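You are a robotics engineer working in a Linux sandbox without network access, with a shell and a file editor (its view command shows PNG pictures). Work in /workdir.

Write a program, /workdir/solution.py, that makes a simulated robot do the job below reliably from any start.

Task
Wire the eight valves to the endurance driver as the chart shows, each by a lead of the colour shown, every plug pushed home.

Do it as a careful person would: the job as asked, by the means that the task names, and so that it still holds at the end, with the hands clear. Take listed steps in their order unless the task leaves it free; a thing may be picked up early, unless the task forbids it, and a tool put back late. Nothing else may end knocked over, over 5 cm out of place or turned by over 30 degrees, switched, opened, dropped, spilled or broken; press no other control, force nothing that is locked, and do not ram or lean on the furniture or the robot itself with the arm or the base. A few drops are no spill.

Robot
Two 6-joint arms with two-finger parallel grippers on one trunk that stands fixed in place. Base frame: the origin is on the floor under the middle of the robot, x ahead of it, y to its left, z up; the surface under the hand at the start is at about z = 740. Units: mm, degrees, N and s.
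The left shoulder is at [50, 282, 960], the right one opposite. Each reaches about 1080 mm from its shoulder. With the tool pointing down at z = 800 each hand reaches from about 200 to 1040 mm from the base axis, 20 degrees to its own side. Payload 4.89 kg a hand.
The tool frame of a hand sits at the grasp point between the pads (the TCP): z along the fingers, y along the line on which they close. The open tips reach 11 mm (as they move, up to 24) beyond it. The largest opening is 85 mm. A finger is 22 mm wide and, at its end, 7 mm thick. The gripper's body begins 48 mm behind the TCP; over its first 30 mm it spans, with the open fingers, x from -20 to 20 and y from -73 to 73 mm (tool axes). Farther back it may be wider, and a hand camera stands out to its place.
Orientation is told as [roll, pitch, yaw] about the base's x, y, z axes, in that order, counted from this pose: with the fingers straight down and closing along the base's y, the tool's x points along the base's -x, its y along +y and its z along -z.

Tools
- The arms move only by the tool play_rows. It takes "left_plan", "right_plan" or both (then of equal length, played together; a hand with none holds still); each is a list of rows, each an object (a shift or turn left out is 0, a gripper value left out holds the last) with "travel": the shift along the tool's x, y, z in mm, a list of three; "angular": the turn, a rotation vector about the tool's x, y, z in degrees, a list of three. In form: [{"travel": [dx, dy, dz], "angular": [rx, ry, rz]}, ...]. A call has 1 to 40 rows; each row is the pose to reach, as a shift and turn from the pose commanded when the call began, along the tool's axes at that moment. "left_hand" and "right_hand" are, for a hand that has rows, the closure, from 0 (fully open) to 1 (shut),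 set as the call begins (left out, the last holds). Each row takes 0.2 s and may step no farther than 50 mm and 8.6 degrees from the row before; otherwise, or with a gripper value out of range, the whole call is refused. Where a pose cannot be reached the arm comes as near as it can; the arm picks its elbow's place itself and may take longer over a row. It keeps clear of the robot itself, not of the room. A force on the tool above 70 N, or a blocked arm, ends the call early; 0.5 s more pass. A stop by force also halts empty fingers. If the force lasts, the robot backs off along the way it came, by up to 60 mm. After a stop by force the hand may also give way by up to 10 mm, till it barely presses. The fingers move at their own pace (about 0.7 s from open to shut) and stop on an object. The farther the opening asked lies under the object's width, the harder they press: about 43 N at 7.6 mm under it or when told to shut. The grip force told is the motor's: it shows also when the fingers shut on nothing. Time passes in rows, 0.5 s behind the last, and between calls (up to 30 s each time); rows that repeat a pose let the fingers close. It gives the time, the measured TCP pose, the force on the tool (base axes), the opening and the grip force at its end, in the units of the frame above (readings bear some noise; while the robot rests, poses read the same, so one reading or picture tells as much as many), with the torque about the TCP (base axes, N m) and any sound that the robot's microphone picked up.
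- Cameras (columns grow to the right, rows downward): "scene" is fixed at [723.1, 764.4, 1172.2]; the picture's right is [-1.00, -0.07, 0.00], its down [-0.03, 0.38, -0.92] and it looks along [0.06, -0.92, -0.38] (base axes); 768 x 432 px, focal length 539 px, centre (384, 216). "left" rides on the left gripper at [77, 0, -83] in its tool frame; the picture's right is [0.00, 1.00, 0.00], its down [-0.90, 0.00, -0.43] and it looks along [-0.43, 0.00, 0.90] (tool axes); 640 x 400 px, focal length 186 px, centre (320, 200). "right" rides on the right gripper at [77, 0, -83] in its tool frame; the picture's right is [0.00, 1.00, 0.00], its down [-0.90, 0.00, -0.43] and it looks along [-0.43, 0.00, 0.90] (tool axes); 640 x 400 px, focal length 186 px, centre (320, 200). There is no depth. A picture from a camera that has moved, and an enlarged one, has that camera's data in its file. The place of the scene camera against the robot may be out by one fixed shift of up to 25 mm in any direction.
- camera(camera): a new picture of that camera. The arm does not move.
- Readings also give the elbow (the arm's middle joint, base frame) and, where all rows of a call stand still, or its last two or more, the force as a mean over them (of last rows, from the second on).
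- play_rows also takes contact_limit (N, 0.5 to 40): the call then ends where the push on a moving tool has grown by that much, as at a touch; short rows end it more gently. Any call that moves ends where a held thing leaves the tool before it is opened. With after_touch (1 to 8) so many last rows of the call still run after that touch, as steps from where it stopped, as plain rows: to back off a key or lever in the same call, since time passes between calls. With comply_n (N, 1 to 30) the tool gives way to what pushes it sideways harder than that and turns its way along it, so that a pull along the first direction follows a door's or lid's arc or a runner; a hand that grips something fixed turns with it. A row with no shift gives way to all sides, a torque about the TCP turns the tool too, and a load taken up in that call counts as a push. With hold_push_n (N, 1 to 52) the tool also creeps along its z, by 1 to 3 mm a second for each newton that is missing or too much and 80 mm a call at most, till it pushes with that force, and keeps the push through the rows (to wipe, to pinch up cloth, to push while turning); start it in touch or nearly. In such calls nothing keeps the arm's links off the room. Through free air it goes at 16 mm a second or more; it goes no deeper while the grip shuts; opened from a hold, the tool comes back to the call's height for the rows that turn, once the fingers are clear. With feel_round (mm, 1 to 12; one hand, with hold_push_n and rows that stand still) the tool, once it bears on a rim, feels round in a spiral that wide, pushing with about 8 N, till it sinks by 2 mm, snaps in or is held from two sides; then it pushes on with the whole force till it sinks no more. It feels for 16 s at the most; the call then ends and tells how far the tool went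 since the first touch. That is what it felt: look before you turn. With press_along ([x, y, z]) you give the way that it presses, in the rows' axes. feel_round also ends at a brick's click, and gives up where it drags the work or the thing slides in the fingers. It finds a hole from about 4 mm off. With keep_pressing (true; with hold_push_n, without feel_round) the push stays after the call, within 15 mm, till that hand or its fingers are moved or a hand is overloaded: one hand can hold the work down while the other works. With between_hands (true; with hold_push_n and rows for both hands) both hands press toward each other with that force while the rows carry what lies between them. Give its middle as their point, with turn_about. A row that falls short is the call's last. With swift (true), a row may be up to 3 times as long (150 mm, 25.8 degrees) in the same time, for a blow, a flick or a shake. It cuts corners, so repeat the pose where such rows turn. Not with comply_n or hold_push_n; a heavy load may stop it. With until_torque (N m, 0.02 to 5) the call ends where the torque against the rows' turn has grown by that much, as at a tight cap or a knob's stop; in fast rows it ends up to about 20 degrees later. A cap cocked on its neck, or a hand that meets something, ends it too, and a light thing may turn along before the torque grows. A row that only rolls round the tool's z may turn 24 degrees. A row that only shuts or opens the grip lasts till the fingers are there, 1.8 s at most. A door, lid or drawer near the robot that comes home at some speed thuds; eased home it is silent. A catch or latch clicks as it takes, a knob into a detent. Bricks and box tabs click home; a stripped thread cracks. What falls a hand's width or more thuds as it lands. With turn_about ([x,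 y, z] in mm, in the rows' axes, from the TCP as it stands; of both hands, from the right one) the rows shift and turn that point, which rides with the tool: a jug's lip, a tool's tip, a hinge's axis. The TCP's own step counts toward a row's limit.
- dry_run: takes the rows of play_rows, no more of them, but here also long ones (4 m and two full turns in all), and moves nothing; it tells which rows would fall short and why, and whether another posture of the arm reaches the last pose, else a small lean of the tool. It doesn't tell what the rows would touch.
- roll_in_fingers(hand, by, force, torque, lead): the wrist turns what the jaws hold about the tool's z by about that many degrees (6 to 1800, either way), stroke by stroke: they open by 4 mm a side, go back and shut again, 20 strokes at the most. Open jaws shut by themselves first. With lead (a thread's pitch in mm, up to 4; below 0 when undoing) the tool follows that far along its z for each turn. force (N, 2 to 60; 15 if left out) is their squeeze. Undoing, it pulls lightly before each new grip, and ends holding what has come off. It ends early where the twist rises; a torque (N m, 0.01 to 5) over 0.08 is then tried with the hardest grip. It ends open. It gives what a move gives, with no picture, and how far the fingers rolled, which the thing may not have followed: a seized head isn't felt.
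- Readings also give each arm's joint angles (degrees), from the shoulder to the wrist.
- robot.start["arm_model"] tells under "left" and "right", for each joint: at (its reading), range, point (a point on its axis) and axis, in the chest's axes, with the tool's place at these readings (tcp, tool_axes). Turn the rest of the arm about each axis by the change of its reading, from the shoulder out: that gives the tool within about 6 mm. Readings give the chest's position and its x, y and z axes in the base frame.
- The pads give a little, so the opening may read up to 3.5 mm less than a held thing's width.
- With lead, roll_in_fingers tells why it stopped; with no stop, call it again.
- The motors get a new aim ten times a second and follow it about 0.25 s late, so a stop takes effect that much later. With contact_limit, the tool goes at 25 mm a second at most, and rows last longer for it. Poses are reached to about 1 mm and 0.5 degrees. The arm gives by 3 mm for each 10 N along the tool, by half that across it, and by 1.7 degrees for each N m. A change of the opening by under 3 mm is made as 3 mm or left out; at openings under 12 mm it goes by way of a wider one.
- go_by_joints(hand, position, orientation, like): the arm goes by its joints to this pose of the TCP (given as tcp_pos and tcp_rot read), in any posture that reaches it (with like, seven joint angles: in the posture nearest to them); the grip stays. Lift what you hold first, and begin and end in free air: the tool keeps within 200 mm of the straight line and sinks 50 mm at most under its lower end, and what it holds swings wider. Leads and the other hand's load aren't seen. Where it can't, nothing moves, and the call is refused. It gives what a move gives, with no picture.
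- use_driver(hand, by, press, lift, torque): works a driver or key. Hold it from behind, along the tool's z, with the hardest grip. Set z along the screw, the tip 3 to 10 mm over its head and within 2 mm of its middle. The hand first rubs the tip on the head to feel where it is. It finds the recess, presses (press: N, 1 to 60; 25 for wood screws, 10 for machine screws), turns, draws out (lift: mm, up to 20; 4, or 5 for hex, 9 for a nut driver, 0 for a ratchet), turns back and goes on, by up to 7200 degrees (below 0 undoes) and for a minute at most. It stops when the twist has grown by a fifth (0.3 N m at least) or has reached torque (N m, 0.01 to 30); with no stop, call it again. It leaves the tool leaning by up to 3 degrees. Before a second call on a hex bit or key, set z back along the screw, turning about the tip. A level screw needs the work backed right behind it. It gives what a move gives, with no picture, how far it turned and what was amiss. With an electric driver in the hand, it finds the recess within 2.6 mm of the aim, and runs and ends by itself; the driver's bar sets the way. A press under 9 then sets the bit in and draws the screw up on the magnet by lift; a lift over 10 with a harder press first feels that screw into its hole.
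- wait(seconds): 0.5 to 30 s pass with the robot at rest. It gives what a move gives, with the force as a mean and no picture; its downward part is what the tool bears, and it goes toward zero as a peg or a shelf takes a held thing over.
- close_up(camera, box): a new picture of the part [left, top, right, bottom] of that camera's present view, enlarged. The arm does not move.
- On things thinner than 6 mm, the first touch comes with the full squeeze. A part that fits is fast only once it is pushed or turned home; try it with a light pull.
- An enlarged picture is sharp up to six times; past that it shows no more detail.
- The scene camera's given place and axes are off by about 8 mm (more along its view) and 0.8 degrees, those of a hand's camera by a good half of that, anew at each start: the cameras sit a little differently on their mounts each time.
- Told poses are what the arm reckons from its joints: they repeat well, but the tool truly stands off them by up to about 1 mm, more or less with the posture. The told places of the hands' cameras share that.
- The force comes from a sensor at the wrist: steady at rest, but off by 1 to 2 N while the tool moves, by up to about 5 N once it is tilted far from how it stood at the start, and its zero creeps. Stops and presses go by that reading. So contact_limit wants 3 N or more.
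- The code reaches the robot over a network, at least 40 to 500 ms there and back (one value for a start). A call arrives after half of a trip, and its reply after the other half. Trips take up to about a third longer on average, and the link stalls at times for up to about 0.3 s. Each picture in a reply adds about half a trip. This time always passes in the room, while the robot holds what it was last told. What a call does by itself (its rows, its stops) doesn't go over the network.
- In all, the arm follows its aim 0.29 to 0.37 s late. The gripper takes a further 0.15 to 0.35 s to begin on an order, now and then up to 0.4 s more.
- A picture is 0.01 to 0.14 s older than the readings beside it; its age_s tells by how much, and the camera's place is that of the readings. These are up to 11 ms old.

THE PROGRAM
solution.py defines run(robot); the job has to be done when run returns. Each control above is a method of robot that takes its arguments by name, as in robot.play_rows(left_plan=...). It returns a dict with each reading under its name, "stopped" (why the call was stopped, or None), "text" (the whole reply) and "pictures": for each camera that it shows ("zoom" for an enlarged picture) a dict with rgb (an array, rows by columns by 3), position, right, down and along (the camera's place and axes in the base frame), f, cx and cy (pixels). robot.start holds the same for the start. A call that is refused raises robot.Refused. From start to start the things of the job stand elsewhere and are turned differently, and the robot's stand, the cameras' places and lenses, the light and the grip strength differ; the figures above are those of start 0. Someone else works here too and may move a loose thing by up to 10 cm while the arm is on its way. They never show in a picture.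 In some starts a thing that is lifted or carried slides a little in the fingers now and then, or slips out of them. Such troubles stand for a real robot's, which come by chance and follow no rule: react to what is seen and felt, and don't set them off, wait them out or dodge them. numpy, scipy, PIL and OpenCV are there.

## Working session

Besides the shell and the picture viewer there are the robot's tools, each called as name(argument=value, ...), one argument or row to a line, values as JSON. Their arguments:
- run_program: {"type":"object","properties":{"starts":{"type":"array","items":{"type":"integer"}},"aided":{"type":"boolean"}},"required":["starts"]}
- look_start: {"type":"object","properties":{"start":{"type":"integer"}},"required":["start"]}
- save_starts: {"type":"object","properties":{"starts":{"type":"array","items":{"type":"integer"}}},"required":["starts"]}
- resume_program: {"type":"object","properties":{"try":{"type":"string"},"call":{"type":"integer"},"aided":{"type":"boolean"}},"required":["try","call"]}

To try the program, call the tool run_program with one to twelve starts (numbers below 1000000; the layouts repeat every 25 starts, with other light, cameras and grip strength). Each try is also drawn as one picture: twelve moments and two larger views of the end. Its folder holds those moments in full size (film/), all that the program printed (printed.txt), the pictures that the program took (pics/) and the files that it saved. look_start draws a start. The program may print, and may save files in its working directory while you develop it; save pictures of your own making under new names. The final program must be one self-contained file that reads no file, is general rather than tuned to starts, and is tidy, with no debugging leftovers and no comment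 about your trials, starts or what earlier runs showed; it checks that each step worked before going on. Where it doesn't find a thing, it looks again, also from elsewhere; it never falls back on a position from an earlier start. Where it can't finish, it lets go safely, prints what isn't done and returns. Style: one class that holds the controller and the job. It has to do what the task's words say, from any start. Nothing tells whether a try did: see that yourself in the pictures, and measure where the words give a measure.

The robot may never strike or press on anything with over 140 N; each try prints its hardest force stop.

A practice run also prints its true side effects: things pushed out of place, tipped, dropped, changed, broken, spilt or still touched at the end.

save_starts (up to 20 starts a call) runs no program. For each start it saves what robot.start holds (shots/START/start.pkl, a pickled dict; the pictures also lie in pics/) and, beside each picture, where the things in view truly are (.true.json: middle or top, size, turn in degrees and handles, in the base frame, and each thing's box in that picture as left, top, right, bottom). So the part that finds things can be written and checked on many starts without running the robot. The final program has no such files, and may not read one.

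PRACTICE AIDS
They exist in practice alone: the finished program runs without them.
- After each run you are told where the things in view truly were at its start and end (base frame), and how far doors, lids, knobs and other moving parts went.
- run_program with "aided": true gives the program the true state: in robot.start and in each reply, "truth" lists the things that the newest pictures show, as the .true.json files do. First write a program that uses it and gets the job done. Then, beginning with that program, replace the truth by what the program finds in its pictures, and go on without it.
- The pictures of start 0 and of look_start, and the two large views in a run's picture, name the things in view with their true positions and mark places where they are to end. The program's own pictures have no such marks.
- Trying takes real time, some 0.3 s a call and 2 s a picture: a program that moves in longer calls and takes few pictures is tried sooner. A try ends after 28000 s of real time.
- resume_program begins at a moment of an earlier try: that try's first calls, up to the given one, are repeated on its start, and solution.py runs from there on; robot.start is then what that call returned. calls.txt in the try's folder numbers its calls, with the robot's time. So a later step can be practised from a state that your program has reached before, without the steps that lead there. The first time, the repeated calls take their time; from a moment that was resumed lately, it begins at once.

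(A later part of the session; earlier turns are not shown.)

```bash
cd /workdir; grep -nE "TROUBLE|SHORT|STEP|FAULT|GUARD|hover" runs/028_start218/log.txt | head -100 | cut -c1-220; ls runs/028_start218/ | grep -v ck_ | tr '\n' ' '; cat c_pick.py
```

```text
6:[23 c21 s0] STEP (6, 3, 'blue') held [] ready [] plugged []
8:[32 c26 s0] hover left cost 18.5 along 0 at [901.94 344.8  747.23] hd -9 pitch 0 room [32.52 32.52] bend -0 open 26.0 yellow [901.94 344.8  747.23] [ 0.99 -0.16 -0.01] tip [871.61 349.58 747.48] s1.00 f0.80
11:[44 c30 s0] STEP (9, 12, 'yellow') held ['left'] ready [] plugged []
12:[44 c30 s0] FAULT lift lead 0
14:[54 c34 s0] TROUBLE Trouble('the lead slipped out of the fingers') [0.0, 0.0]
16:[58 c37 s0] STEP (9, 12, 'yellow') held [] ready [] plugged []
18:[66 c42 s0] hover right cost 19.6 along 0 at [ 882.23 -243.08  747.42] hd -7 pitch 0 room [27.54 32.52] bend -1 open 26.0 yellow [ 882.23 -243.08  747.42] [ 0.99 -0.13 -0.01] tip [ 851.79 -239.1   747.84] s0.98 f0.73
21:[78 c46 s0] STEP (9, 12, 'yellow') held ['right'] ready [] plugged []
30:[96 c59 s0] STEP (9, 12, 'yellow') held ['right', 'left'] ready ['left'] plugged []
40:[130 c75 s0] STEP (9, 12, 'yellow') held ['left', 'right'] ready ['left', 'right'] plugged []
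48:[164 c88 s0] STEP (9, 12, 'yellow') held ['left'] ready ['left'] plugged [12]
53:[182 c98 s0] STEP (9, 12, 'yellow') held [] ready [] plugged [9, 12]
56:[184 c101 s0] STEP (6, 3, 'blue') held [] ready [] plugged [9, 12]
58:[193 c106 s0] hover right cost 19.6 along 0 at [ 836.18 -324.87  747.  ] hd -5 pitch -15 room [32.52 32.52] bend 1 open 26.0 blue [ 836.18 -324.87  747.  ] [ 1.   -0.09 -0.01] tip [ 805.61 -322.03  747.18] s0.96 f0.81
61:[204 c110 s0] STEP (6, 3, 'blue') held ['right'] ready [] plugged [9, 12]
70:[223 c123 s0] STEP (6, 3, 'blue') held ['right', 'left'] ready ['left'] plugged [9, 12]
80:[259 c139 s0] STEP (6, 3, 'blue') held ['left', 'right'] ready ['left', 'right'] plugged [9, 12]
85:[277 c145 s0] FAULT outer_over lead 1
86:[286 c149 s0] TROUBLE Trouble('the lead slipped out of the fingers') [0.0, 14.4]
89:[306 c157 s0] STEP (6, 3, 'blue') held ['right'] ready ['right'] plugged [9, 12]
98:[324 c170 s0] STEP (6, 3, 'blue') held ['right', 'left'] ready ['right', 'left'] plugged [9, 12]
106:[357 c183 s0] STEP (6, 3, 'blue') held ['right'] ready ['right'] plugged [3, 9, 12]
111:[376 c193 s0] STEP (6, 3, 'blue') held [] ready [] plugged [3, 6, 9, 12]
114:[378 c196 s0] STEP (4, 1, 'yellow') held [] ready [] plugged [3, 6, 9, 12]
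116:[387 c201 s0] hover right cost 20.1 along 0 at [ 858.78 -153.56  747.19] hd 4 pitch 0 room [32.52 32.52] bend -2 open 26.0 blue [ 858.78 -153.56  747.19] [ 1.    0.07 -0.02] tip [ 828.15 -155.59  747.89] s1.00 f0.75
119:[398 c205 s0] STEP (11, 14, 'blue') held ['right'] ready [] plugged [3, 6, 9, 12]
128:[416 c218 s0] STEP (11, 14, 'blue') held ['right', 'left'] ready ['left'] plugged [3, 6, 9, 12]
130:[438 c222 s0] FAULT swap lead 2
132:[445 c226 s0] TROUBLE Trouble('the lead slipped out of the fingers') [0.0, 69.9]
134:[449 c229 s0] STEP (11, 14, 'blue') held [] ready [] plugged [3, 6, 9, 12]
136:[457 c234 s0] hover left cost 20.7 along 0 at [823.62 280.38 746.86] hd -13 pitch -15 room [31.78 32.52] bend -0 open 26.0 blue [823.62 280.38 746.86] [ 0.97 -0.22 -0.01] tip [793.69 287.2  747.32] s1.00 f0.70
139:[469 c238 s0] STEP (11, 14, 'blue') held ['left'] ready [] plugged [3, 6, 9, 12]
151:[496 c255 s0] STEP (11, 14, 'blue') held ['left', 'right'] ready ['right'] plugged [3, 6, 9, 12]
161:[531 c271 s0] STEP (11, 14, 'blue') held ['right', 'left'] ready ['right', 'left'] plugged [3, 6, 9, 12]
169:[566 c284 s0] STEP (11, 14, 'blue') held ['left'] ready ['left'] plugged [3, 6, 9, 12, 14]
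180:[606 c308 s0] STEP (11, 14, 'blue') held [] ready [] plugged [3, 6, 9, 11, 12, 14]
183:[608 c311 s0] STEP (4, 1, 'yellow') held [] ready [] plugged [3, 6, 9, 11, 12, 14]
185:[616 c316 s0] hover right cost 23.1 along 0 at [863.03 -66.03 747.59] hd 10 pitch 0 room [32.52 32.52] bend -4 open 26.0 yellow [863.03 -66.03 747.59] [ 0.98  0.18 -0.02] tip [832.84 -71.59 748.17] s1.00 f0.79
188:[628 c320 s0] STEP (4, 1, 'yellow') held ['right'] ready [] plugged [3, 6, 9, 11, 12, 14]
197:[645 c333 s0] STEP (4, 1, 'yellow') held ['right', 'left'] ready ['left'] plugged [3, 6, 9, 11, 12, 14]
207:[680 c349 s0] STEP (4, 1, 'yellow') held ['left', 'right'] ready ['left', 'right'] plugged [3, 6, 9, 11, 12, 14]
214:[706 c358 s0] FAULT inner_mid lead 3
216:[713 c362 s0] TROUBLE Trouble('the lead slipped out of the fingers') [13.5, 0.0]
220:[739 c370 s0] STEP (4, 1, 'yellow') held ['left'] ready ['left'] plugged [3, 6, 9, 11, 12, 14]
229:[757 c383 s0] STEP (4, 1, 'yellow') held ['left', 'right'] ready ['left', 'right'] plugged [3, 6, 9, 11, 12, 14]
237:[792 c396 s0] STEP (4, 1, 'yellow') held ['right'] ready ['right'] plugged [1, 3, 6, 9, 11, 12, 14]
242:[809 c406 s0] STEP (4, 1, 'yellow') held [] ready [] plugged [1, 3, 4, 6, 9, 11, 12, 14]
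245:[812 c409 s0] STEP (7, 2, 'yellow') held [] ready [] plugged [1, 3, 4, 6, 9, 11, 12, 14]
247:[820 c414 s0] hover left cost 23.4 along 0 at [862.91 133.07 748.01] hd 34 pitch 0 room [32.52 32.52] bend 0 open 26.0 yellow [862.91 133.07 748.01] [ 0.82  0.57 -0.02] tip [837.59 115.72 748.65] s0.99 f0.76
250:[832 c418 s0] STEP (7, 2, 'yellow') held ['left'] ready [] plugged [1, 3, 4, 6, 9, 11, 12, 14]
259:[849 c431 s0] STEP (7, 2, 'yellow') held ['left', 'right'] ready ['right'] plugged [1, 3, 4, 6, 9, 11, 12, 14]
269:[884 c447 s0] STEP (7, 2, 'yellow') held ['right', 'left'] ready ['right', 'left'] plugged [1, 3, 4, 6, 9, 11, 12, 14]
273:[901 c451 s0] FAULT carry lead 4
274:[908 c455 s0] TROUBLE Trouble('the lead slipped out of the fingers') [0.0, 14.1]
277:[929 c463 s0] STEP (7, 2, 'yellow') held ['right'] ready ['right'] plugged [1, 3, 4, 6, 9, 11, 12, 14]
289:[957 c480 s0] STEP (7, 2, 'yellow') held ['right', 'left'] ready ['right', 'left'] plugged [1, 3, 4, 6, 9, 11, 12, 14]
297:[990 c493 s0] STEP (7, 2, 'yellow') held ['right'] ready ['right'] plugged [1, 2, 3, 4, 6, 9, 11, 12, 14]
302:[1008 c503 s0] STEP (7, 2, 'yellow') held [] ready [] plugged [1, 2, 3, 4, 6, 7, 9, 11, 12, 14]
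305:[1011 c506 s0] STEP (8, 13, 'blue') held [] ready [] plugged [1, 2, 3, 4, 6, 7, 9, 11, 12, 14]
307:[1020 c511 s0] hover right cost 46.2 along -7 at [895.98  88.91 746.64] hd 55 pitch 20 room [32.52 16.49] bend -1 open 25.0 blue [891.98  83.16 746.64] [-0.57 -0.82  0.04] tip [909.5  108.35 745.44] s0.98 f0.73
310:[1031 c515 s0] STEP (8, 13, 'blue') held ['right'] ready [] plugged [1, 2, 3, 4, 6, 7, 9, 11, 12, 14]
319:[1050 c528 s0] STEP (8, 13, 'blue') held ['right', 'left'] ready ['left'] plugged [1, 2, 3, 4, 6, 7, 9, 11, 12, 14]
330:[1090 c544 s0] TROUBLE Trouble('the hanging plug is not in sight') [14.7, 69.9]
332:[1098 c548 s0] STEP (8, 13, 'blue') held ['left'] ready ['left'] plugged [1, 2, 3, 4, 6, 7, 9, 11, 12, 14]
338:[1103 c555 s0] TROUBLE Trouble('the hanging plug is not in sight') [14.7, 69.9]
340:[1112 c559 s0] STEP (8, 13, 'blue') held ['left'] ready ['left'] plugged [1, 2, 3, 4, 6, 7, 9, 11, 12, 14]
347:[1120 c568 s0] TROUBLE Trouble('the hanging plug is not in sight') [14.7, 69.9]
349:[1129 c572 s0] STEP (8, 13, 'blue') held ['left'] ready ['left'] plugged [1, 2, 3, 4, 6, 7, 9, 11, 12, 14]
358:[1146 c586 s0] STEP (8, 13, 'blue') held ['left', 'right'] ready ['left', 'right'] plugged [1, 2, 3, 4, 6, 7, 9, 11, 12, 14]
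366:[1179 c599 s0] STEP (8, 13, 'blue') held ['left'] ready ['left'] plugged [1, 2, 3, 4, 6, 7, 9, 11, 12, 13, 14]
367:[1181 c600 s0] SHORT [('left', ([761.3,   1.2, 922. ]), ([761.88,  -2.37, 921.69]))]
369:[1184 c603 s0] FAULT inner_over lead 5
370:[1193 c607 s0] TROUBLE Trouble('the lead slipped out of the fingers') [0.0, 23.1]
372:[1200 c612 s0] STEP (8, 13, 'blue') held [] ready [] plugged [1, 2, 3, 4, 6, 7, 9, 11, 12, 13, 14]
375:[1227 c620 s0] STEP (8, 13, 'blue') held ['right'] ready ['right'] plugged [1, 2, 3, 4, 6, 7, 9, 11, 12, 14]
389:[1258 c639 s0] STEP (8, 13, 'blue') held ['right', 'left'] ready ['right', 'left'] plugged [1, 2, 3, 4, 6, 7, 9, 11, 12, 14]
397:[1293 c652 s0] STEP (8, 13, 'blue') held ['left'] ready ['left'] plugged [1, 2, 3, 4, 6, 7, 9, 11, 12, 13, 14]
402:[1312 c662 s0] STEP (8, 13, 'blue') held [] ready [] plugged [1, 2, 3, 4, 6, 7, 8, 9, 11, 12, 13, 14]
405:[1314 c665 s0] STEP (5, 0, 'blue') held [] ready [] plugged [1, 2, 3, 4, 6, 7, 8, 9, 11, 12, 13, 14]
407:[1322 c670 s0] hover left cost 41.3 along 5 at [844.74  45.28 746.64] hd 16 pitch -5 room [11.69 32.52] bend -0 open 22.6 blue [839.92  43.93 746.64] [0.96 0.27 0.  ] tip [810.34  35.7  746.52] s1.00 f0.76
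410:[1334 c674 s0] STEP (5, 0, 'blue') held ['left'] ready [] plugged [1, 2, 3, 4, 6, 7, 8, 9, 11, 12, 13, 14]
411:[1338 c675 s0] FAULT top lead 6
413:[1347 c679 s0] TROUBLE Trouble('the lead slipped out of the fingers') [0.0, 69.9]
415:[1350 c682 s0] STEP (5, 0, 'blue') held [] ready [] plugged [1, 2, 3, 4, 6, 7, 8, 9, 11, 12, 13, 14]
417:[1358 c687 s0] hover left cost 8.6 along 0 at [805.39  -2.63 747.64] hd -24 pitch -5 room [32.52 32.52] bend -88 open 26.0 blue [805.39  -2.63 747.64] [ 0.91 -0.4  -0.13] tip [777.51   9.58 751.67] s0.92 f0.80
420:[1370 c691 s0] STEP (5, 0, 'blue') held ['left'] ready [] plugged [1, 2, 3, 4, 6, 7, 8, 9, 11, 12, 13, 14]
432:[1398 c708 s0] STEP (5, 0, 'blue') held ['left', 'right'] ready ['right'] plugged [1, 2, 3, 4, 6, 7, 8, 9, 11, 12, 13, 14]
442:[1432 c724 s0] STEP (5, 0, 'blue') held ['right', 'left'] ready ['right', 'left'] plugged [1, 2, 3, 4, 6, 7, 8, 9, 11, 12, 13, 14]
450:[1466 c737 s0] STEP (5, 0, 'blue') held ['right'] ready ['right'] plugged [0, 1, 2, 3, 4, 6, 7, 8, 9, 11, 12, 13, 14]
455:[1485 c747 s0] STEP (5, 0, 'blue') held [] ready [] plugged [0, 1, 2, 3, 4, 5, 6, 7, 8, 9, 11, 12, 13, 14]
458:[1488 c750 s0] STEP (10, 15, 'yellow') held [] ready [] plugged [0, 1, 2, 3, 4, 5, 6, 7, 8, 9, 11, 12, 13, 14]
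459:[1498 c759 s0] TROUBLE Trouble('no free lead is within reach') [0.0, 0.0]
461:[1502 c761 s0] STEP (10, 15, 'yellow') held [] ready [] plugged [0, 1, 2, 3, 4, 5, 6, 7, 8, 9, 11, 12, 13, 14]
462:[1510 c770 s0] TROUBLE Trouble('no free lead is within reach') [0.0, 0.0]
464:[1514 c772 s0] STEP (10, 15, 'yellow') held [] ready [] plugged [0, 1, 2, 3, 4, 5, 6, 7, 8, 9, 11, 12, 13, 14]
465:[1522 c781 s0] TROUBLE Trouble('no free lead is within reach') [0.0, 0.0]
467:[1526 c783 s0] STEP (10, 15, 'yellow') held [] ready [] plugged [0, 1, 2, 3, 4, 5, 6, 7, 8, 9, 11, 12, 13, 14]
468:[1534 c792 s0] TROUBLE Trouble('no free lead is within reach') [0.0, 0.0]
470:[1537 c794 s0] STEP (10, 15, 'yellow') held [] ready [] plugged [0, 1, 2, 3, 4, 5, 6, 7, 8, 9, 11, 12, 13, 14]
471:[1545 c803 s0] TROUBLE Trouble('no free lead is within reach') [0.0, 0.0]
calls.txt film film.png log.txt n001_fault.jpg n002_trouble.jpg n003_fault.jpg n004_trouble.jpg n005_fault.jpg n006_trouble.jpg n007_fault.jpg n008_trouble.jpg n009_fault.jpg n010_trouble.jpg n011_trouble.jpg n012_trouble.jpg n013_trouble.jpg n014_fault.jpg n015_trouble.jpg n016_unplugged.jpg n017_fault.jpg n018_trouble.jpg n019_trouble.jpg n020_trouble.jpg n021_trouble.jpg n022_trouble.jpg n023_trouble.jpg n024_trouble.jpg n025_trouble.jpg n026_trouble.jpg n027_trouble.jpg n028_trouble.jpg n029_trouble.jpg n030_trouble.jpg n031_trouble.jpg n032_trouble.jpg n033_trouble.jpg n034_trouble.jpg n035_trouble.jpg n036_trouble.jpg n037_trouble.jpg n038_trouble.jpg pics printed.txt solution.py     # Picking a lead off the table

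    def cord_spots(self, view, plugs, corner, size):
        """The places within a rectangle of the table where a cord shows."""
        grid = np.mgrid[0:size[0]:1.0, 0:size[1]:1.0].reshape(2, -1).T + corner
        points = np.column_stack([grid, np.full(len(grid), self.table + 3)])
        pixels = self.project(view, points)
        paint = np.maximum(*[self.sample(self.coloured(view, colour), pixels)
                             for colour in COLOURS])
        points = points[(paint > 0.5) & self.in_picture(view, pixels)]
        for plug in plugs:
            for along, radius in ((-8, 10.5), (-2, 10.5), (4, 10.5), (10, 10), (16, 6.5), (21, 5)):
                sight = plug["middle"] + along * plug["axis"] - view["place"]
                rays = self.unit(points - view["place"])
                points = points[np.linalg.norm(np.cross(rays, sight), axis=1) > radius]
        return points

    def cord_of(self, view, plug):
        """Follows the cord from its plug until it has turned aside or is lost.

        Gives points 9 mm apart and how far the cord has turned to the left.
        """
        way = self.unit(plug["axis"] * [1, 1, 0])
        track, turned = [plug["middle"] + SLEEVE_END * plug["axis"]], 0.0
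        while len(track) < 24 and (abs(turned) < 75 or len(track) < 10):
            bends = np.arange(-45, 46, 3) * (1.8 if len(track) < 3 else 1)
            ahead = track[-1] + 9 * self.turn(np.outer(bends, Z)) @ way
            ahead[:, 2] = self.table + max(7 - len(track), 2.5)
            paint = self.sample(self.coloured(view, plug["colour"]), self.project(view, ahead))
            if paint.max() < 0.5:
                break
            nearest = bends[np.argmax(paint - np.abs(bends) / 100 + (paint >= 0.5))]
            bend = np.average(bends, weights=paint * (np.abs(bends - nearest) < 25))
            way, turned = self.turn(Z * bend) @ way, turned + bend
            track.append(np.array([*(track[-1] + 9 * way)[:2], ahead[0, 2]]))
        return np.array(track), turned

    def outline_on_table(self, plug):
        lengths = np.linspace(PIN_END, SLEEVE_END, 18)
        radii = np.interp(lengths, [COLLAR_END - 3, COLLAR_END, BODY_REAR, BODY_REAR + 3],
                          [PIN_RADIUS, BODY_RADIUS, BODY_RADIUS, PIN_RADIUS])
        return np.concatenate([plug["middle"] + np.outer(lengths, plug["axis"])
                               + np.outer(way * radii, np.cross(Z, plug["axis"]))
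                               for way in (-1, 0, 1)])

    def holds_in(self, view, corner, size, step):
        """The places on the plugs and cords in a rectangle, with the room on each side."""
        plugs = [plug for plug in self.lying_plugs(view, corner, size, step) if plug["fit"] > 0.35]
        spots = self.cord_spots(view, plugs, corner - 40, np.add(size, 80))
        self.show(view, plugs)
        holds = []
        for plug in plugs:
            way = self.unit(plug["axis"] * [1, 1, 0])
            places = [(along, plug["middle"] + along * way, way) for along in (0, -7, 5)]
            track, plug["bend"] = self.cord_of(view, plug)
            places += [(SLEEVE_END + 9 * step, track[step],
                        self.unit((track[step + 1] - track[step - 1]) * [1, 1, 0]))
                       for step in range(2, min(len(track) - 1, 9))]
            others = [self.outline_on_table(other) for other in plugs if other is not plug]
            for along, point, way in places:
                radius = BODY_RADIUS if along < BODY_REAR else CORD_RADIUS
                frame = np.array([way, np.cross(Z, way)]).T
                cords = (spots - point) @ frame
                near = np.concatenate([cords[np.abs(cords[:, 1]) > 4.5],
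                                       *[(other - point) @ frame for other in others]])
                near = near[np.abs(near[:, 0]) < 13, 1]
                room = [np.min(side * near[side * near > 0], initial=40) - radius
                        for side in (-1, 1)]
                holds.append({"plug": plug, "along": along, "point": point, "way": way,
                              "radius": radius, "room": np.array(room)})
        return holds

    def plan_pick(self, hand, hold):
        """The most upright grip on the hold with its cost; None out of reach or by the rig.

        A cord keeps its bend: taken so that it bends toward the other hand, it will
        later loop behind the sockets, out of the way.
        """
        gaps = np.clip((hold["room"] - FINGER_THICKNESS) / 2, 1.5, 5.5)
        point = hold["point"] + np.cross(Z, hold["way"]) * (gaps[1] - gaps[0]) / 2
        bearing = np.degrees(np.arctan2(hold["way"][1], hold["way"][0]))
        heading = (bearing + 90) % 180 - 90
        back = self.to_rig(point)[0]
        if back < 50 + 40 * abs(np.sin(np.radians(heading))):
            return None
        plug, on_cord = hold["plug"], hold["radius"] == CORD_RADIUS
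        camera_room = back - 100 * np.cos(np.radians(heading)) - 45
        pitches = [pitch for pitch in (0, 5, -5, 10, -10, 15, 20, 25) if pitch <= camera_room]
        for pitch in pitches if camera_room >= 0 else (-15, -10, -5, 0, -20):
            axes = self.attitude(heading, pitch)
            tip = np.array([*point[:2], self.table + 0.8 + 11 * abs(np.sin(np.radians(pitch)))])
            place = tip - FINGER_END * axes[:, 2]
            if all(self.reachable(hand, place + Z * up, axes) for up in (0, 70)):
                cost = (5 * max(0, 15 - hold["room"].min()) + (0.3 + 1.5 * on_cord) * abs(pitch)
                        + 0.1 * abs(bearing) + 0.05 * back - 0.02 * SIDE[hand] * point[1]
                        + 0.2 * abs(hold["along"]) + 10 * on_cord
                        + 40 * max(0, 0.9 - plug["score"]) + 200 * max(0, 0.55 - plug["fit"])
                        + 15 * (1 + SIDE[hand] * np.clip(plug["bend"] / 75, -1, 1))
                        + sum(25 for miss in self.missed if np.linalg.norm(miss - point) < 12))
                return dict(hold, hand=hand, cost=cost, place=place, axes=axes, heading=heading,
                            pitch=pitch, opening=2 * hold["radius"] + gaps.sum())
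        return None

    def best_pick(self, holds, hands):
        wanted = {link[2] for link in self.links}
        plans = [self.plan_pick(hand, hold) for hold in holds for hand in hands
                 if hold["plug"]["colour"] in wanted]
        return min(filter(None, plans), key=lambda plan: plan["cost"], default=None)

    def survey(self):
        """Looks over the table, from several places if need be, for the lead to take next."""
        for back, aside, height, width in ((150, 230, 320, 520), (130, 330, 380, 720),
                                           (190, 130, 260, 400)):
            self.move(self.both(back, aside, height, 0, 10), openings=dict.fromkeys(HANDS, 0))
            holds = []
            for hand in HANDS:
                view = self.look_at(hand, self.on_rig(220, SIDE[hand] * aside, 0), 0.42 * width)
                corner = self.on_rig(52, (SIDE[hand] - 1) / 2 * width - 20, 0)[:2]
                holds += self.holds_in(view, corner, [340, width + 40], 2.5)
            plan = self.best_pick(holds, HANDS)
            if plan:
                return plan
        raise Trouble("no free lead is within reach")

    def hover(self, plan):
        """Looks at the planned hold from close by and plans the grip anew."""
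        hand, other = plan["hand"], OTHER[plan["hand"]]
        self.note("survey " + self.brief_plan(plan))
        aside = max(330, 330 - SIDE[hand] * self.to_rig(plan["place"])[1])
        above = plan["place"] + 230 * Z, self.attitude(plan["heading"], plan["pitch"] + 20)
        clear = self.on_rig(30, SIDE[other] * aside, 370), self.attitude(0, 20)
        self.move({hand: [above, (plan["place"] + 60 * Z, plan["axes"])], other: [clear]},
                  openings={hand: 60}, rest=1)
        middle = (plan["point"] + plan["plug"]["middle"]) / 2
        holds = self.holds_in(self.look_at(hand, middle, 75), middle[:2] - 70, [140, 140], 2.0)
        for radius in (25, 70):
            near = [one for one in holds if np.linalg.norm(one["point"] - plan["point"]) < radius]
            anew = self.best_pick(near, [hand])
            if anew:
                self.note("hover " + self.brief_plan(anew))
                return anew
        raise Trouble("the lead is no longer there")

    def grasp(self, plan):
        hand, place, axes, width = plan["hand"], plan["place"], plan["axes"], 2 * plan["radius"]
        self.travel({hand: [(place + 45 * Z, axes)]}, openings={hand: plan["opening"]}, rest=2)
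        self.glide({hand: [(place, axes)]}, speed=25, ramp=0.2, contact_limit=8)
        self.note(f"down {self.pose(hand)[0] - place} {self.state['stopped']}")
        if self.pose(hand)[0][2] > place[2] + 3:
            raise Trouble("a finger landed on something")
        self.grip(hand, 0)
        self.note(f"width {self.opening(hand)}")
        if not max(CORD_GRIP, width - 4) < self.opening(hand) < width + 1.5:
            self.grip(hand, plan["opening"] + 2)
            raise Trouble("the fingers did not close on the lead alone")
        self.held[hand] = {"colour": plan["plug"]["colour"], "along": plan["along"],
                           "middle": (plan["point"] - place) @ axes, "axis": plan["way"] @ axes,
                           "ready": False}

    def pick(self):
        """Takes one end of a lead, chooses a link of its colour and lifts it until it hangs."""
        plan = self.survey()
        try:
            plan = self.hover(plan)
            self.grasp(plan)
        except Trouble:
            self.missed.append(plan["point"])
            raise
        self.missed = []
        colours = [colour for _, _, colour in self.links]
        self.links.insert(0, self.links.pop(colours.index(plan["plug"]["colour"])))
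        hand, place = plan["hand"], plan["place"]
        high = self.within_reach(hand, [
            (place + 400 * Z, self.attitude(heading, plan["pitch"] + 45))
            for heading in np.linspace(plan["heading"], -SIDE[hand] * 25, 5)])
        self.move({hand: [(place + 100 * Z, plan["axes"]), high]}, speed=120, ramp=1.2)
        self.snap("lifted")
```

View /workdir/runs/028_start218/film.png

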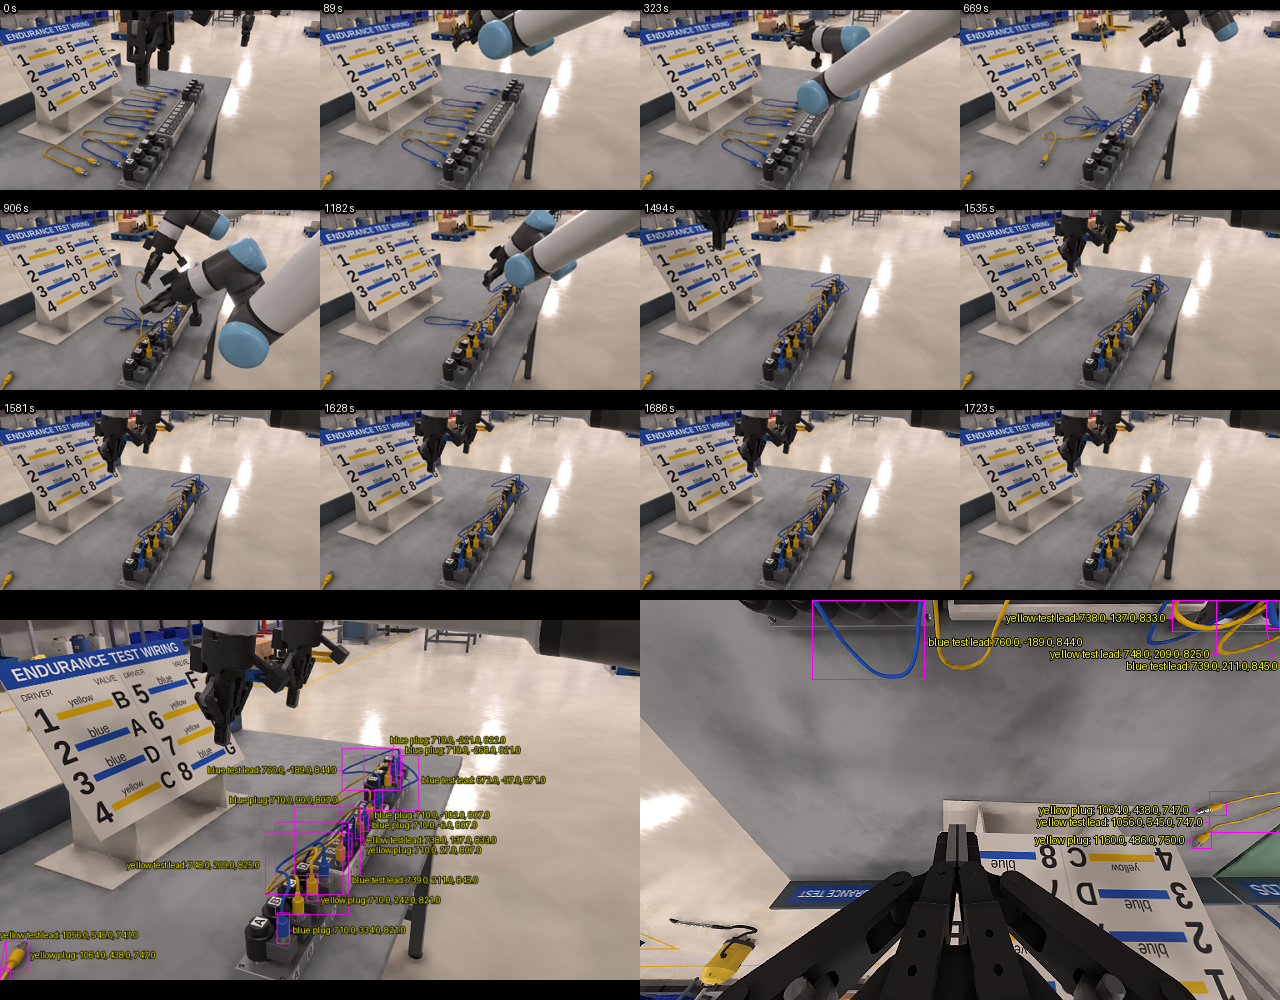

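```bash
cd /workdir; cat mont.py; cat c_exp2.py; python mont.py runs/028_start218/n001_fault.jpg runs/028_start218/n002_trouble.jpg; grep -nE "TROUBLE|SHORT|STEP|FAULT|GUARD|hover" runs/028_start2014/log.txt | cut -c1-260 | grep -B6 -A4 "does not reach" | head -80
```

```text
import cv2,numpy as np,sys
def mont(files,cols,out,scale=1.0):
    ims=[cv2.imread(f) if isinstance(f,str) else f for f in files]
    ims=[cv2.resize(i,None,fx=scale,fy=scale,interpolation=cv2.INTER_AREA if scale<1 else cv2.INTER_CUBIC) for i in ims]
    h=max(i.shape[0] for i in ims);w=max(i.shape[1] for i in ims)
    rows=(len(ims)+cols-1)//cols
    M=np.zeros((rows*h,cols*w,3),np.uint8)
    for k,i in enumerate(ims):
        if i.ndim==2: i=cv2.cvtColor(i,cv2.COLOR_GRAY2BGR)
        M[k//cols*h:k//cols*h+i.shape[0],k%cols*w:k%cols*w+i.shape[1]]=i
    cv2.imwrite(out,M)


def run(robot):
    W = dev_controller(robot)
    seed = int(abs(robot.start["left_tcp_pos"][0]) * 10) % 8
    kinds = ["top", "inner_late", "lift", "outer_over", "swap", "inner_mid", "carry", "inner_over"]
    done = set()

    def due(kind):
        k = len(W.wired)
        if k not in done and kinds[(k + seed) % 8] == kind:
            done.add(k)
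            W.note(f"FAULT {kind} lead {k}")
            return True

    def slip(hand):
        W.robot.play_rows(**{hand + "_plan": [{}] * 6, hand + "_hand": 0.55})
        W.state = W.robot.play_rows(**{hand + "_plan": [{}] * 4, hand + "_hand": 1.0})
        W.snap("fault")

    catch, push, note, hang_from, plug_in = W.catch, W.push, W.note, W.hang_from, W.plug_in

    def catch2(hand):
        if W.held[OTHER[hand]]["ready"] and due("swap") or due("top"):
            slip(OTHER[hand])
        catch(hand)

    def hang2(hand):
        if len(W.held) == 1 and due("lift"):
            slip(hand)
        hang_from(hand)

    def plug2(hand, socket):
        if socket in VALVES and due("carry"):
            slip(HANDS[seed % 2])
        plug_in(hand, socket)

    def push2(hand, socket, *a):
        if socket in VALVES and due("outer_over"):
            slip(hand)
        if socket in DRIVER and due("inner_over"):
            slip(hand)
        return push(hand, socket, *a)

    def note2(text):
        note(text)
        if text.startswith("push") and text.endswith("True") and len(W.held) == 2 and due("inner_mid"):
            slip(HANDS[int(text.split()[1]) < 8])
        if text.startswith("STEP") and len(W.held) == 1 and W.links[0][1] in W.plugged and due("inner_late"):
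            slip(list(W.held)[0])

    W.catch, W.push, W.note, W.hang_from, W.plug_in = catch2, push2, note2, hang2, plug2
    W.mark = lambda: checkpoint(W)
    W.work()
470:[1509 c784 s0] STEP (10, 15, 'yellow') held [] ready [] plugged [0, 1, 2, 3, 4, 5, 6, 7, 8, 9, 11, 12, 13, 14]
472:[1517 c789 s0] hover right cost 37.7 along -7 at [941.64 -46.82 749.23] hd 62 pitch 15 room [32.52 32.52] bend 0 open 26.0 yellow [944.96 -40.66 749.23] [ 0.47  0.88 -0.09] tip [930.45 -67.56 752.13] s1.00 f0.76
475:[1528 c793 s0] STEP (10, 15, 'yellow') held ['right'] ready [] plugged [0, 1, 2, 3, 4, 5, 6, 7, 8, 9, 11, 12, 13, 14]
483:[1544 c805 s0] SHORT [('left', ([ 903.8,    1.4, 1074. ]), ([ 909.6 ,   -1.39, 1075.06]))]
484:[1545 c806 s0] SHORT [('left', ([ 903.8,    1.4, 1074. ]), ([ 909.6 ,   -1.39, 1075.06]))]
485:[1546 c807 s0] SHORT [('left', ([ 903.9,    1.4, 1074. ]), ([ 909.6 ,   -1.39, 1075.06]))]
486:[1546 c807 s0] TROUBLE Trouble('the arm does not reach its goal') [70.4, 14.0]
488:[1552 c811 s0] STEP (10, 15, 'yellow') held ['right'] ready [] plugged [0, 1, 2, 3, 4, 5, 6, 7, 8, 9, 11, 12, 13, 14]
496:[1565 c823 s0] SHORT [('left', ([ 902.1,    1.1, 1073.8]), ([ 908.34,   -1.46, 1074.46]))]
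497:[1566 c824 s0] SHORT [('left', ([ 902.1,    1.1, 1073.7]), ([ 908.34,   -1.46, 1074.46]))]
498:[1567 c825 s0] SHORT [('left', ([ 902.1,    1.1, 1073.8]), ([ 908.34,   -1.46, 1074.46]))]
499:[1567 c825 s0] TROUBLE Trouble('the arm does not reach its goal') [70.4, 14.0]
501:[1574 c829 s0] STEP (10, 15, 'yellow') held ['right'] ready [] plugged [0, 1, 2, 3, 4, 5, 6, 7, 8, 9, 11, 12, 13, 14]
512:[1589 c845 s0] TROUBLE Trouble('the plug sits badly in the fingers') [14.0, 14.0]
514:[1596 c849 s0] STEP (10, 15, 'yellow') held ['right', 'left'] ready [] plugged [0, 1, 2, 3, 4, 5, 6, 7, 8, 9, 11, 12, 13, 14]
521:[1612 c861 s0] SHORT [('left', ([ 891.9,   -0.5, 1073.8]), ([ 900.71,   -0.35, 1072.54]))]
522:[1613 c862 s0] SHORT [('left', ([ 893.3,    0.2, 1073.8]), ([ 900.71,   -0.35, 1072.54]))]
523:[1614 c863 s0] SHORT [('left', ([ 893.3,    0.1, 1074. ]), ([ 900.71,   -0.35, 1072.54]))]
524:[1614 c863 s0] TROUBLE Trouble('the arm does not reach its goal') [70.0, 14.0]
526:[1620 c867 s0] STEP (10, 15, 'yellow') held ['right'] ready [] plugged [0, 1, 2, 3, 4, 5, 6, 7, 8, 9, 11, 12, 13, 14]
534:[1633 c879 s0] SHORT [('left', ([ 904.1,   -0. , 1073.4]), ([ 907.97,   -2.07, 1074.55]))]
535:[1634 c880 s0] SHORT [('left', ([ 904.1,    0.1, 1073.6]), ([ 907.97,   -2.07, 1074.55]))]
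536:[1635 c881 s0] SHORT [('left', ([ 904.1,    0.1, 1073.6]), ([ 907.97,   -2.07, 1074.55]))]
537:[1635 c881 s0] TROUBLE Trouble('the arm does not reach its goal') [70.0, 14.0]
539:[1656 c890 s0] STEP (10, 15, 'yellow') held [] ready [] plugged [0, 1, 2, 3, 4, 5, 6, 7, 8, 9, 11, 12, 13, 14]
541:[1663 c895 s0] hover right cost 12.1 along 0 at [ 882.23 -198.01  748.57] hd 45 pitch 0 room [32.52 32.52] bend 60 open 26.0 yellow [ 882.23 -198.01  748.57] [ 0.71  0.71 -0.02] tip [ 860.51 -219.7   749.18] s1.00 f0.81
544:[1674 c899 s0] STEP (10, 15, 'yellow') held ['right'] ready [] plugged [0, 1, 2, 3, 4, 5, 6, 7, 8, 9, 11, 12, 13, 14]
555:[1692 c915 s0] TROUBLE Trouble('the plug sits badly in the fingers') [14.0, 13.6]
```

```bash
cd /workdir; cat c_head.py c_geom.py c_cam.py c_setup.py
```

```text
"""Wires eight valves to the endurance driver as the chart shows.

Each lead is lifted by one end until it hangs free. The two hands then take its
plugs out of the air, tips down, and push them into the charted sockets.
Lengths are in mm, angles in degrees, forces in N.
"""
import cv2
import numpy as np
from scipy.ndimage import map_coordinates
from scipy.optimize import least_squares, linear_sum_assignment
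from scipy.spatial.transform import Rotation

HANDS = ("left", "right")
SIDE = {"left": 1.0, "right": -1.0}
OTHER = {"left": "right", "right": "left"}
COLOURS = ("yellow", "blue")
X, Y, Z = np.eye(3)
TOOL_DOWN = np.diag([-1.0, 1.0, -1.0])
TABLE_HEIGHT = 740.0
FULL_OPENING = 85.0
FINGER_END, FINGER_THICKNESS = 24.0, 7.5
CORD_GRIP, PLUG_GRIP, WIDEST_GRIP = 1.8, 12.0, 16.5
MOST_SETBACKS = 30

# A plug is held tip down at this place and along this axis of the tool, pitched by HOLD_PITCH.
HOLD_PITCH, HOLD_PLACE = 55.0, np.array([5.0, 0.0, 15.5])
HOLD_AXIS = -np.array([np.sin(np.radians(HOLD_PITCH)), 0, np.cos(np.radians(HOLD_PITCH))])
CATCH_HEIGHT, CARRY_LEAN = 300.0, 30.0

# The row of sockets from left to right: place along the row and height over the table.
ROW_PLACES = np.array([324, 278, 232, 186, 112, 80, 48, 16,
                       -16, -48, -80, -112, -186, -232, -278, -324.0])
ROW_HEIGHTS = np.array([65.5] * 4 + [52.5] * 8 + [65.5] * 4)
LABEL_DEPTHS = np.array([33.0] * 4 + [27.0] * 8 + [33.0] * 4)
LABEL_HEIGHTS = np.array([84.0] * 4 + [52.5] * 8 + [84.0] * 4)
DRIVER, CHANNEL_NAMES = tuple(range(4, 12)), "12345678"
VALVES, VALVE_NAMES = (0, 1, 2, 3, 12, 13, 14, 15), "ABCDEFGH"

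# A plug along its axis, counted from the middle of its coloured body toward the cord.
PIN_END, COLLAR_END, BODY_FRONT, BODY_REAR, SLEEVE_END = -30.7, -19.6, -10.5, 10.4, 20.4
PIN_RADIUS, BODY_RADIUS, CORD_RADIUS = 4.2, 7.48, 2.1


class Trouble(Exception):
    """A step did not work."""


class Wiring:
    """The controller and the job."""

    def __init__(self, robot):
        self.robot = robot
        self.start = self.state = robot.start
        self.aim = {hand: self.pose(hand) for hand in HANDS}
        self.mount = {hand: self.told_mount(hand) for hand in HANDS}
        self.mount_error = {}
        self.table = TABLE_HEIGHT
        self.rig = None
        self.sockets = {}
        self.held = {}
        self.plugged = set()
        self.links, self.wired = [], []
        self.inspected = True
        self.missed = []
        self.setbacks = 0

    # Geometry

    @staticmethod
    def unit(vector):
        vector = np.asarray(vector, float)
        return vector / np.maximum(np.linalg.norm(vector, axis=-1, keepdims=True), 1e-9)

    @staticmethod
    def turn(rotation_vector):
        return Rotation.from_rotvec(rotation_vector, degrees=True).as_matrix()

    @staticmethod
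    def turn_of(matrix):
        return Rotation.from_matrix(matrix).as_rotvec(degrees=True)

    def angle(self, first, second):
        return np.degrees(np.arccos(np.clip(self.unit(first) @ self.unit(second), -1, 1)))

    def attitude(self, heading, pitch):
        """Tool axes with the fingers pitched from straight down toward the heading."""
        return self.turn(Z * heading) @ self.turn(-Y * pitch) @ TOOL_DOWN

    def on_rig(self, back, left, height):
        """A point behind and left of the middle of the socket row, over the table."""
        middle, heading = self.rig
        return np.array([*middle, self.table]) + self.turn(Z * heading) @ [back, left, height]

    def to_rig(self, points):
        middle, heading = self.rig
        return (np.asarray(points) - [*middle, self.table]) @ self.turn(Z * heading)

    def reachable(self, hand, place, axes):
        """Whether the arm takes this pose, elbow bent and last joint within its range."""
        model = self.start["arm_model"][hand]
        base, shoulder, _, elbow, knuckle, wrist, flange = np.array(model["point"])
        hinge, spindle = np.array(model["axis"])[[1, 5]]
        span = sum(np.linalg.norm(np.cross(link, hinge))
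                   for link in (elbow - shoulder, knuckle - elbow))
        reach = (place - axes[:, 2] * np.linalg.norm(np.cross(model["tcp"] - wrist, spindle))
                 - base - self.start["chest position"])
        swing = (np.arctan2(reach[1], reach[0])
                 + np.arcsin((base - wrist) @ hinge / np.hypot(*reach[:2])))
        hinge = np.array([-np.sin(swing), np.cos(swing), 0])
        link = np.cross(axes[:, 2], hinge)
        if np.linalg.norm(link) < 0.3:
            return False
        reach = reach - self.unit(link) * abs((flange - wrist) @ spindle)
        return (np.linalg.norm(np.cross(reach, hinge)) < span - 15
                and self.angle(link, -axes[:, 0]) < 168)

    def within_reach(self, hand, poses):
        """The first of the poses that the arm takes, else the last."""
        return next((pose for pose in poses if self.reachable(hand, *pose)), poses[-1])

    # Motion

    def pose(self, hand):
        turn = Rotation.from_euler("xyz", self.state[hand + "_tcp_rot"], degrees=True)
        return np.array(self.state[hand + "_tcp_pos"], float), turn.as_matrix() @ TOOL_DOWN

    def force(self, hand):
        return np.array(self.state[hand + "_force"], float)

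    def opening(self, hand):
        return self.state[hand + "_width"]

    def play(self, poses, openings=None, **options):
        """Plays one row for each pose, given in the base frame."""
        for hand, track in poses.items():
            place, axes = self.aim[hand]
            options[hand + "_plan"] = [{"travel": ((point - place) @ axes).tolist(),
                                        "angular": self.turn_of(axes.T @ frame).tolist()}
                                       for point, frame in track]
        for hand, opening in (openings or {}).items():
            options[hand + "_hand"] = 1 - opening / FULL_OPENING
        self.state = self.robot.play_rows(**options)
        stopped = bool(self.state["stopped"])
        for hand, track in poses.items():
            self.aim[hand] = self.pose(hand) if stopped or "hold_push_n" in options else track[-1]
        if any(self.opening(hand) < (PLUG_GRIP if plug["ready"] else CORD_GRIP)
               for hand, plug in self.held.items()):
            raise Trouble("the lead slipped out of the fingers")
        return not stopped

    def glide(self, paths, speed=200.0, ramp=0.4, rest=0, openings=None, **options):
        """Moves the hands through their waypoints together, smoothed over the ramp's time."""
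        legs = max(len(path) for path in paths.values())
        ways = {hand: np.array([[*place, *self.turn_of(self.aim[hand][1].T @ axes)]
                                for place, axes in [self.aim[hand], *path]
                                + path[-1:] * (legs - len(path))])
                for hand, path in paths.items()}
        steps = np.diff(list(ways.values()), axis=1)
        times = np.cumsum([0, *np.maximum(np.linalg.norm(steps[..., :3], axis=2) / speed,
                                          np.linalg.norm(steps[..., 3:], axis=2) / 42).max(0)])
        count, window = max(1, int(np.ceil(times[-1] / 0.2))), max(1, round(ramp / 0.2))
        moments = np.arange(2 - window, count + window + rest) * times[-1] / count
        tracks = {}
        for hand, way in ways.items():
            rows = np.array([np.convolve(np.interp(moments, times, values),
                                         np.ones(window) / window, "valid") for values in way.T]).T
            tracks[hand] = [(row[:3], self.aim[hand][1] @ self.turn(row[3:])) for row in rows]
        return all(self.play({hand: track[row:row + 40] for hand, track in tracks.items()},
                             openings, **options) for row in range(0, len(rows), 40))

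    def move(self, paths, **options):
        """Moves through free air as far as the arms reach; tells whether the hands arrived."""
        for _ in range(3):
            if not self.glide(paths, **options):
                raise Trouble("the arm was stopped on its way: " + str(self.state["stopped"]))
            paths = {hand: path[-1:] for hand, path in paths.items() if not self.arrived(hand)}
            if not paths:
                return True
            self.note(f"SHORT {[(hand, self.pose(hand)[0], paths[hand][0][0]) for hand in paths]}")
            options["openings"] = None
            self.aim.update({hand: self.pose(hand) for hand in paths})
        return False

    def travel(self, paths, **options):
        """Moves to goals that have to be met exactly."""
        if not self.move(paths, **options):
            raise Trouble("the arm does not reach its goal")

    def feel(self, paths):
        """Moves slowly until something holds a hand back; tells whether nothing did."""
        free = self.glide(paths, speed=50, contact_limit=25)
        self.note(f"feel {free} {[self.arrived(hand) for hand in paths]} {[self.force(hand) for hand in paths]}" + ("" if free else " GUARD"))
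        self.aim.update({hand: self.pose(hand) for hand in paths if not self.arrived(hand)})
        return free

    def arrived(self, hand):
        (place, axes), (goal, frame) = self.pose(hand), self.aim[hand]
        return (np.linalg.norm(place - goal) < 3.5
                and np.linalg.norm(self.turn_of(axes.T @ frame)) < 2)

    def grip(self, hand, opening):
        self.play({hand: [self.aim[hand]]}, {hand: opening})

    # Cameras

    def told_mount(self, hand):
        picture = self.start["pictures"][hand]
        place, axes = self.pose(hand)
        frame = np.stack([picture[key] for key in ("right", "down", "along")], 1)
        return (picture["position"] - place) @ axes, axes.T @ frame

    def remounted(self, view, error):
        """The view with the camera shifted and turned on its mount."""
        return dict(view, place=view["place"] + view["axes"] @ error[:3],
                    axes=view["axes"] @ self.turn(error[3:]))

    def view_of(self, hand, picture):
        view = {"rgb": picture["rgb"].astype(np.float32), "f": picture["f"],
                "centre": np.array([picture["cx"], picture["cy"]]) - 0.5,
                "place": np.array(picture["position"], float),
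                "axes": np.stack([picture[key] for key in ("right", "down", "along")], 1)}
        return self.remounted(view, self.mount_error[hand])

    def view_in_tool(self, hand):
        """The hand's camera in the frame of its tool."""
        view = self.view_of(hand, self.start["pictures"][hand])
        view["place"], view["axes"] = self.mount[hand]
        return self.remounted(view, self.mount_error[hand])

    def look(self, hand):
        return self.view_of(hand, self.robot.camera(camera=hand)["pictures"][hand])

    def look_at(self, hand, point, radius):
        """An enlarged picture of a ball about the point."""
        place, axes = self.pose(hand)
        camera = self.view_in_tool(hand)
        local = (point - place) @ axes
        depth = max((local - camera["place"]) @ camera["axes"][:, 2], 30)
        return self.enlarge(hand, self.project(camera, local), camera["f"] * radius / depth)

    def enlarge(self, hand, pixel, half_height):
        size = np.array(self.start["pictures"][hand]["rgb"].shape[1::-1])
        half = size / 2 * np.clip(2 * half_height / size[1], 1 / 6, 0.98)
        middle = np.clip(pixel, half, size - half)
        box = np.round([*(middle - half), *(middle + half)]).astype(int).tolist()
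        return self.view_of(hand, self.robot.close_up(camera=hand, box=box)["pictures"]["zoom"])

    @staticmethod
    def project(view, points):
        local = (np.asarray(points) - view["place"]) @ view["axes"]
        return view["centre"] + view["f"] * local[..., :2] / np.maximum(local[..., 2:], 1.0)

    @staticmethod
    def in_picture(view, pixels):
        return np.all((pixels >= 1) & (pixels <= np.array(view["rgb"].shape[1::-1]) - 2), axis=-1)

    @staticmethod
    def sample(image, pixels):
        return map_coordinates(image, [pixels[..., 1], pixels[..., 0]], order=1, mode="nearest")

    def flatten(self, view, image, middle, first, second):
        """The image on a plane through the middle; first and second are its rows and columns."""
        pixels = self.project(view, middle + first[:, None] + second[None]).astype(np.float32)
        return cv2.remap(image, pixels[..., 0], pixels[..., 1], cv2.INTER_CUBIC)

    @staticmethod
    def grey(view):
        if "grey" not in view:
            view["grey"] = cv2.GaussianBlur(view["rgb"].mean(2), (0, 0), 0.6)
        return view["grey"]

    @staticmethod
    def tint(view, colour):
        """How strongly each pixel has the colour: 0 for grey, about 0.7 for a lead."""
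        if colour not in view:
            red, green, blue = cv2.split(cv2.GaussianBlur(view["rgb"], (0, 0), 0.6))
            if colour == "yellow":
                view[colour] = (np.minimum(red, 1.35 * green) - blue) / (red + 12)
            else:
                view[colour] = (blue - np.maximum(red, 0.6 * green)) / (blue + 12)
        return view[colour]

    def coloured(self, view, colour):
        """Near 1 where a pixel has the colour of a lead, 0 elsewhere."""
        return np.clip((self.tint(view, colour) - 0.25) / 0.22, 0, 1)

    # Getting ready

    def both(self, back, aside, height, heading, pitch):
        """Mirrored poses for the two hands, placed on the rig."""
        return {hand: [(self.on_rig(back, SIDE[hand] * aside, height),
                        self.attitude(self.rig[1] + SIDE[hand] * heading, pitch))]
                for hand in HANDS}

    def find_rig(self):
        self.mount_error = {hand: np.zeros(6) for hand in HANDS}
        for ahead, height in np.roll([(740, 300), (660, 360), (820, 260)], -self.setbacks, 0):
            self.move({hand: [(np.array([ahead, SIDE[hand] * 180, self.table + height]),
                               self.attitude(0, 0))] for hand in HANDS},
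                      openings=dict.fromkeys(HANDS, 0))
            count, middle, heading = self.spot_rig([self.look(hand) for hand in HANDS])
            self.note(f"rig {count:.1f} {middle} {heading}")
            if count > 9:
                self.rig = middle, heading
                return
        raise Trouble("the driver and the valves are not in sight")

    def measure_sockets(self):
        views, self.sockets = {hand: [] for hand in HANDS}, {}
        guesses = [self.on_rig(back, left, 0) for left in (0, -12, 12, -24, 24)
                   for back in (0, 14, -14, 28, -28)]
        for poses in (((40, 170, 160, 45, -10), (80, 160, 160, 0, -15), (40, 240, 160, -45, -10),
                       (20, 190, 160, 0, 35), (-10, 110, 170, 0, 55)),
                      ((40, 130, 200, 20, 0), (30, 230, 190, -20, 10), (20, 270, 150, 0, 25))):
            for pose in poses:
                self.move(self.both(*pose), rest=1)
                for hand in HANDS:
                    if hand not in self.sockets:
                        views[hand].append(self.look(hand))
            for hand in HANDS:
                for guess in guesses:
                    if hand not in self.sockets:
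                        self.calibrate(hand, views[hand], guess)
            if len(self.sockets) == 2:
                break
        if len(self.sockets) < 2 or np.abs(np.subtract(*self.sockets.values())).max() > 10:
            raise Trouble("the sockets cannot be measured")
        row = np.mean(list(self.sockets.values()), 0)
        along = row[0] - row[-1]
        self.table = np.mean(row[:, 2] - ROW_HEIGHTS)
        self.rig = row[:, :2].mean(0), np.degrees(np.arctan2(-along[0], along[1]))
```

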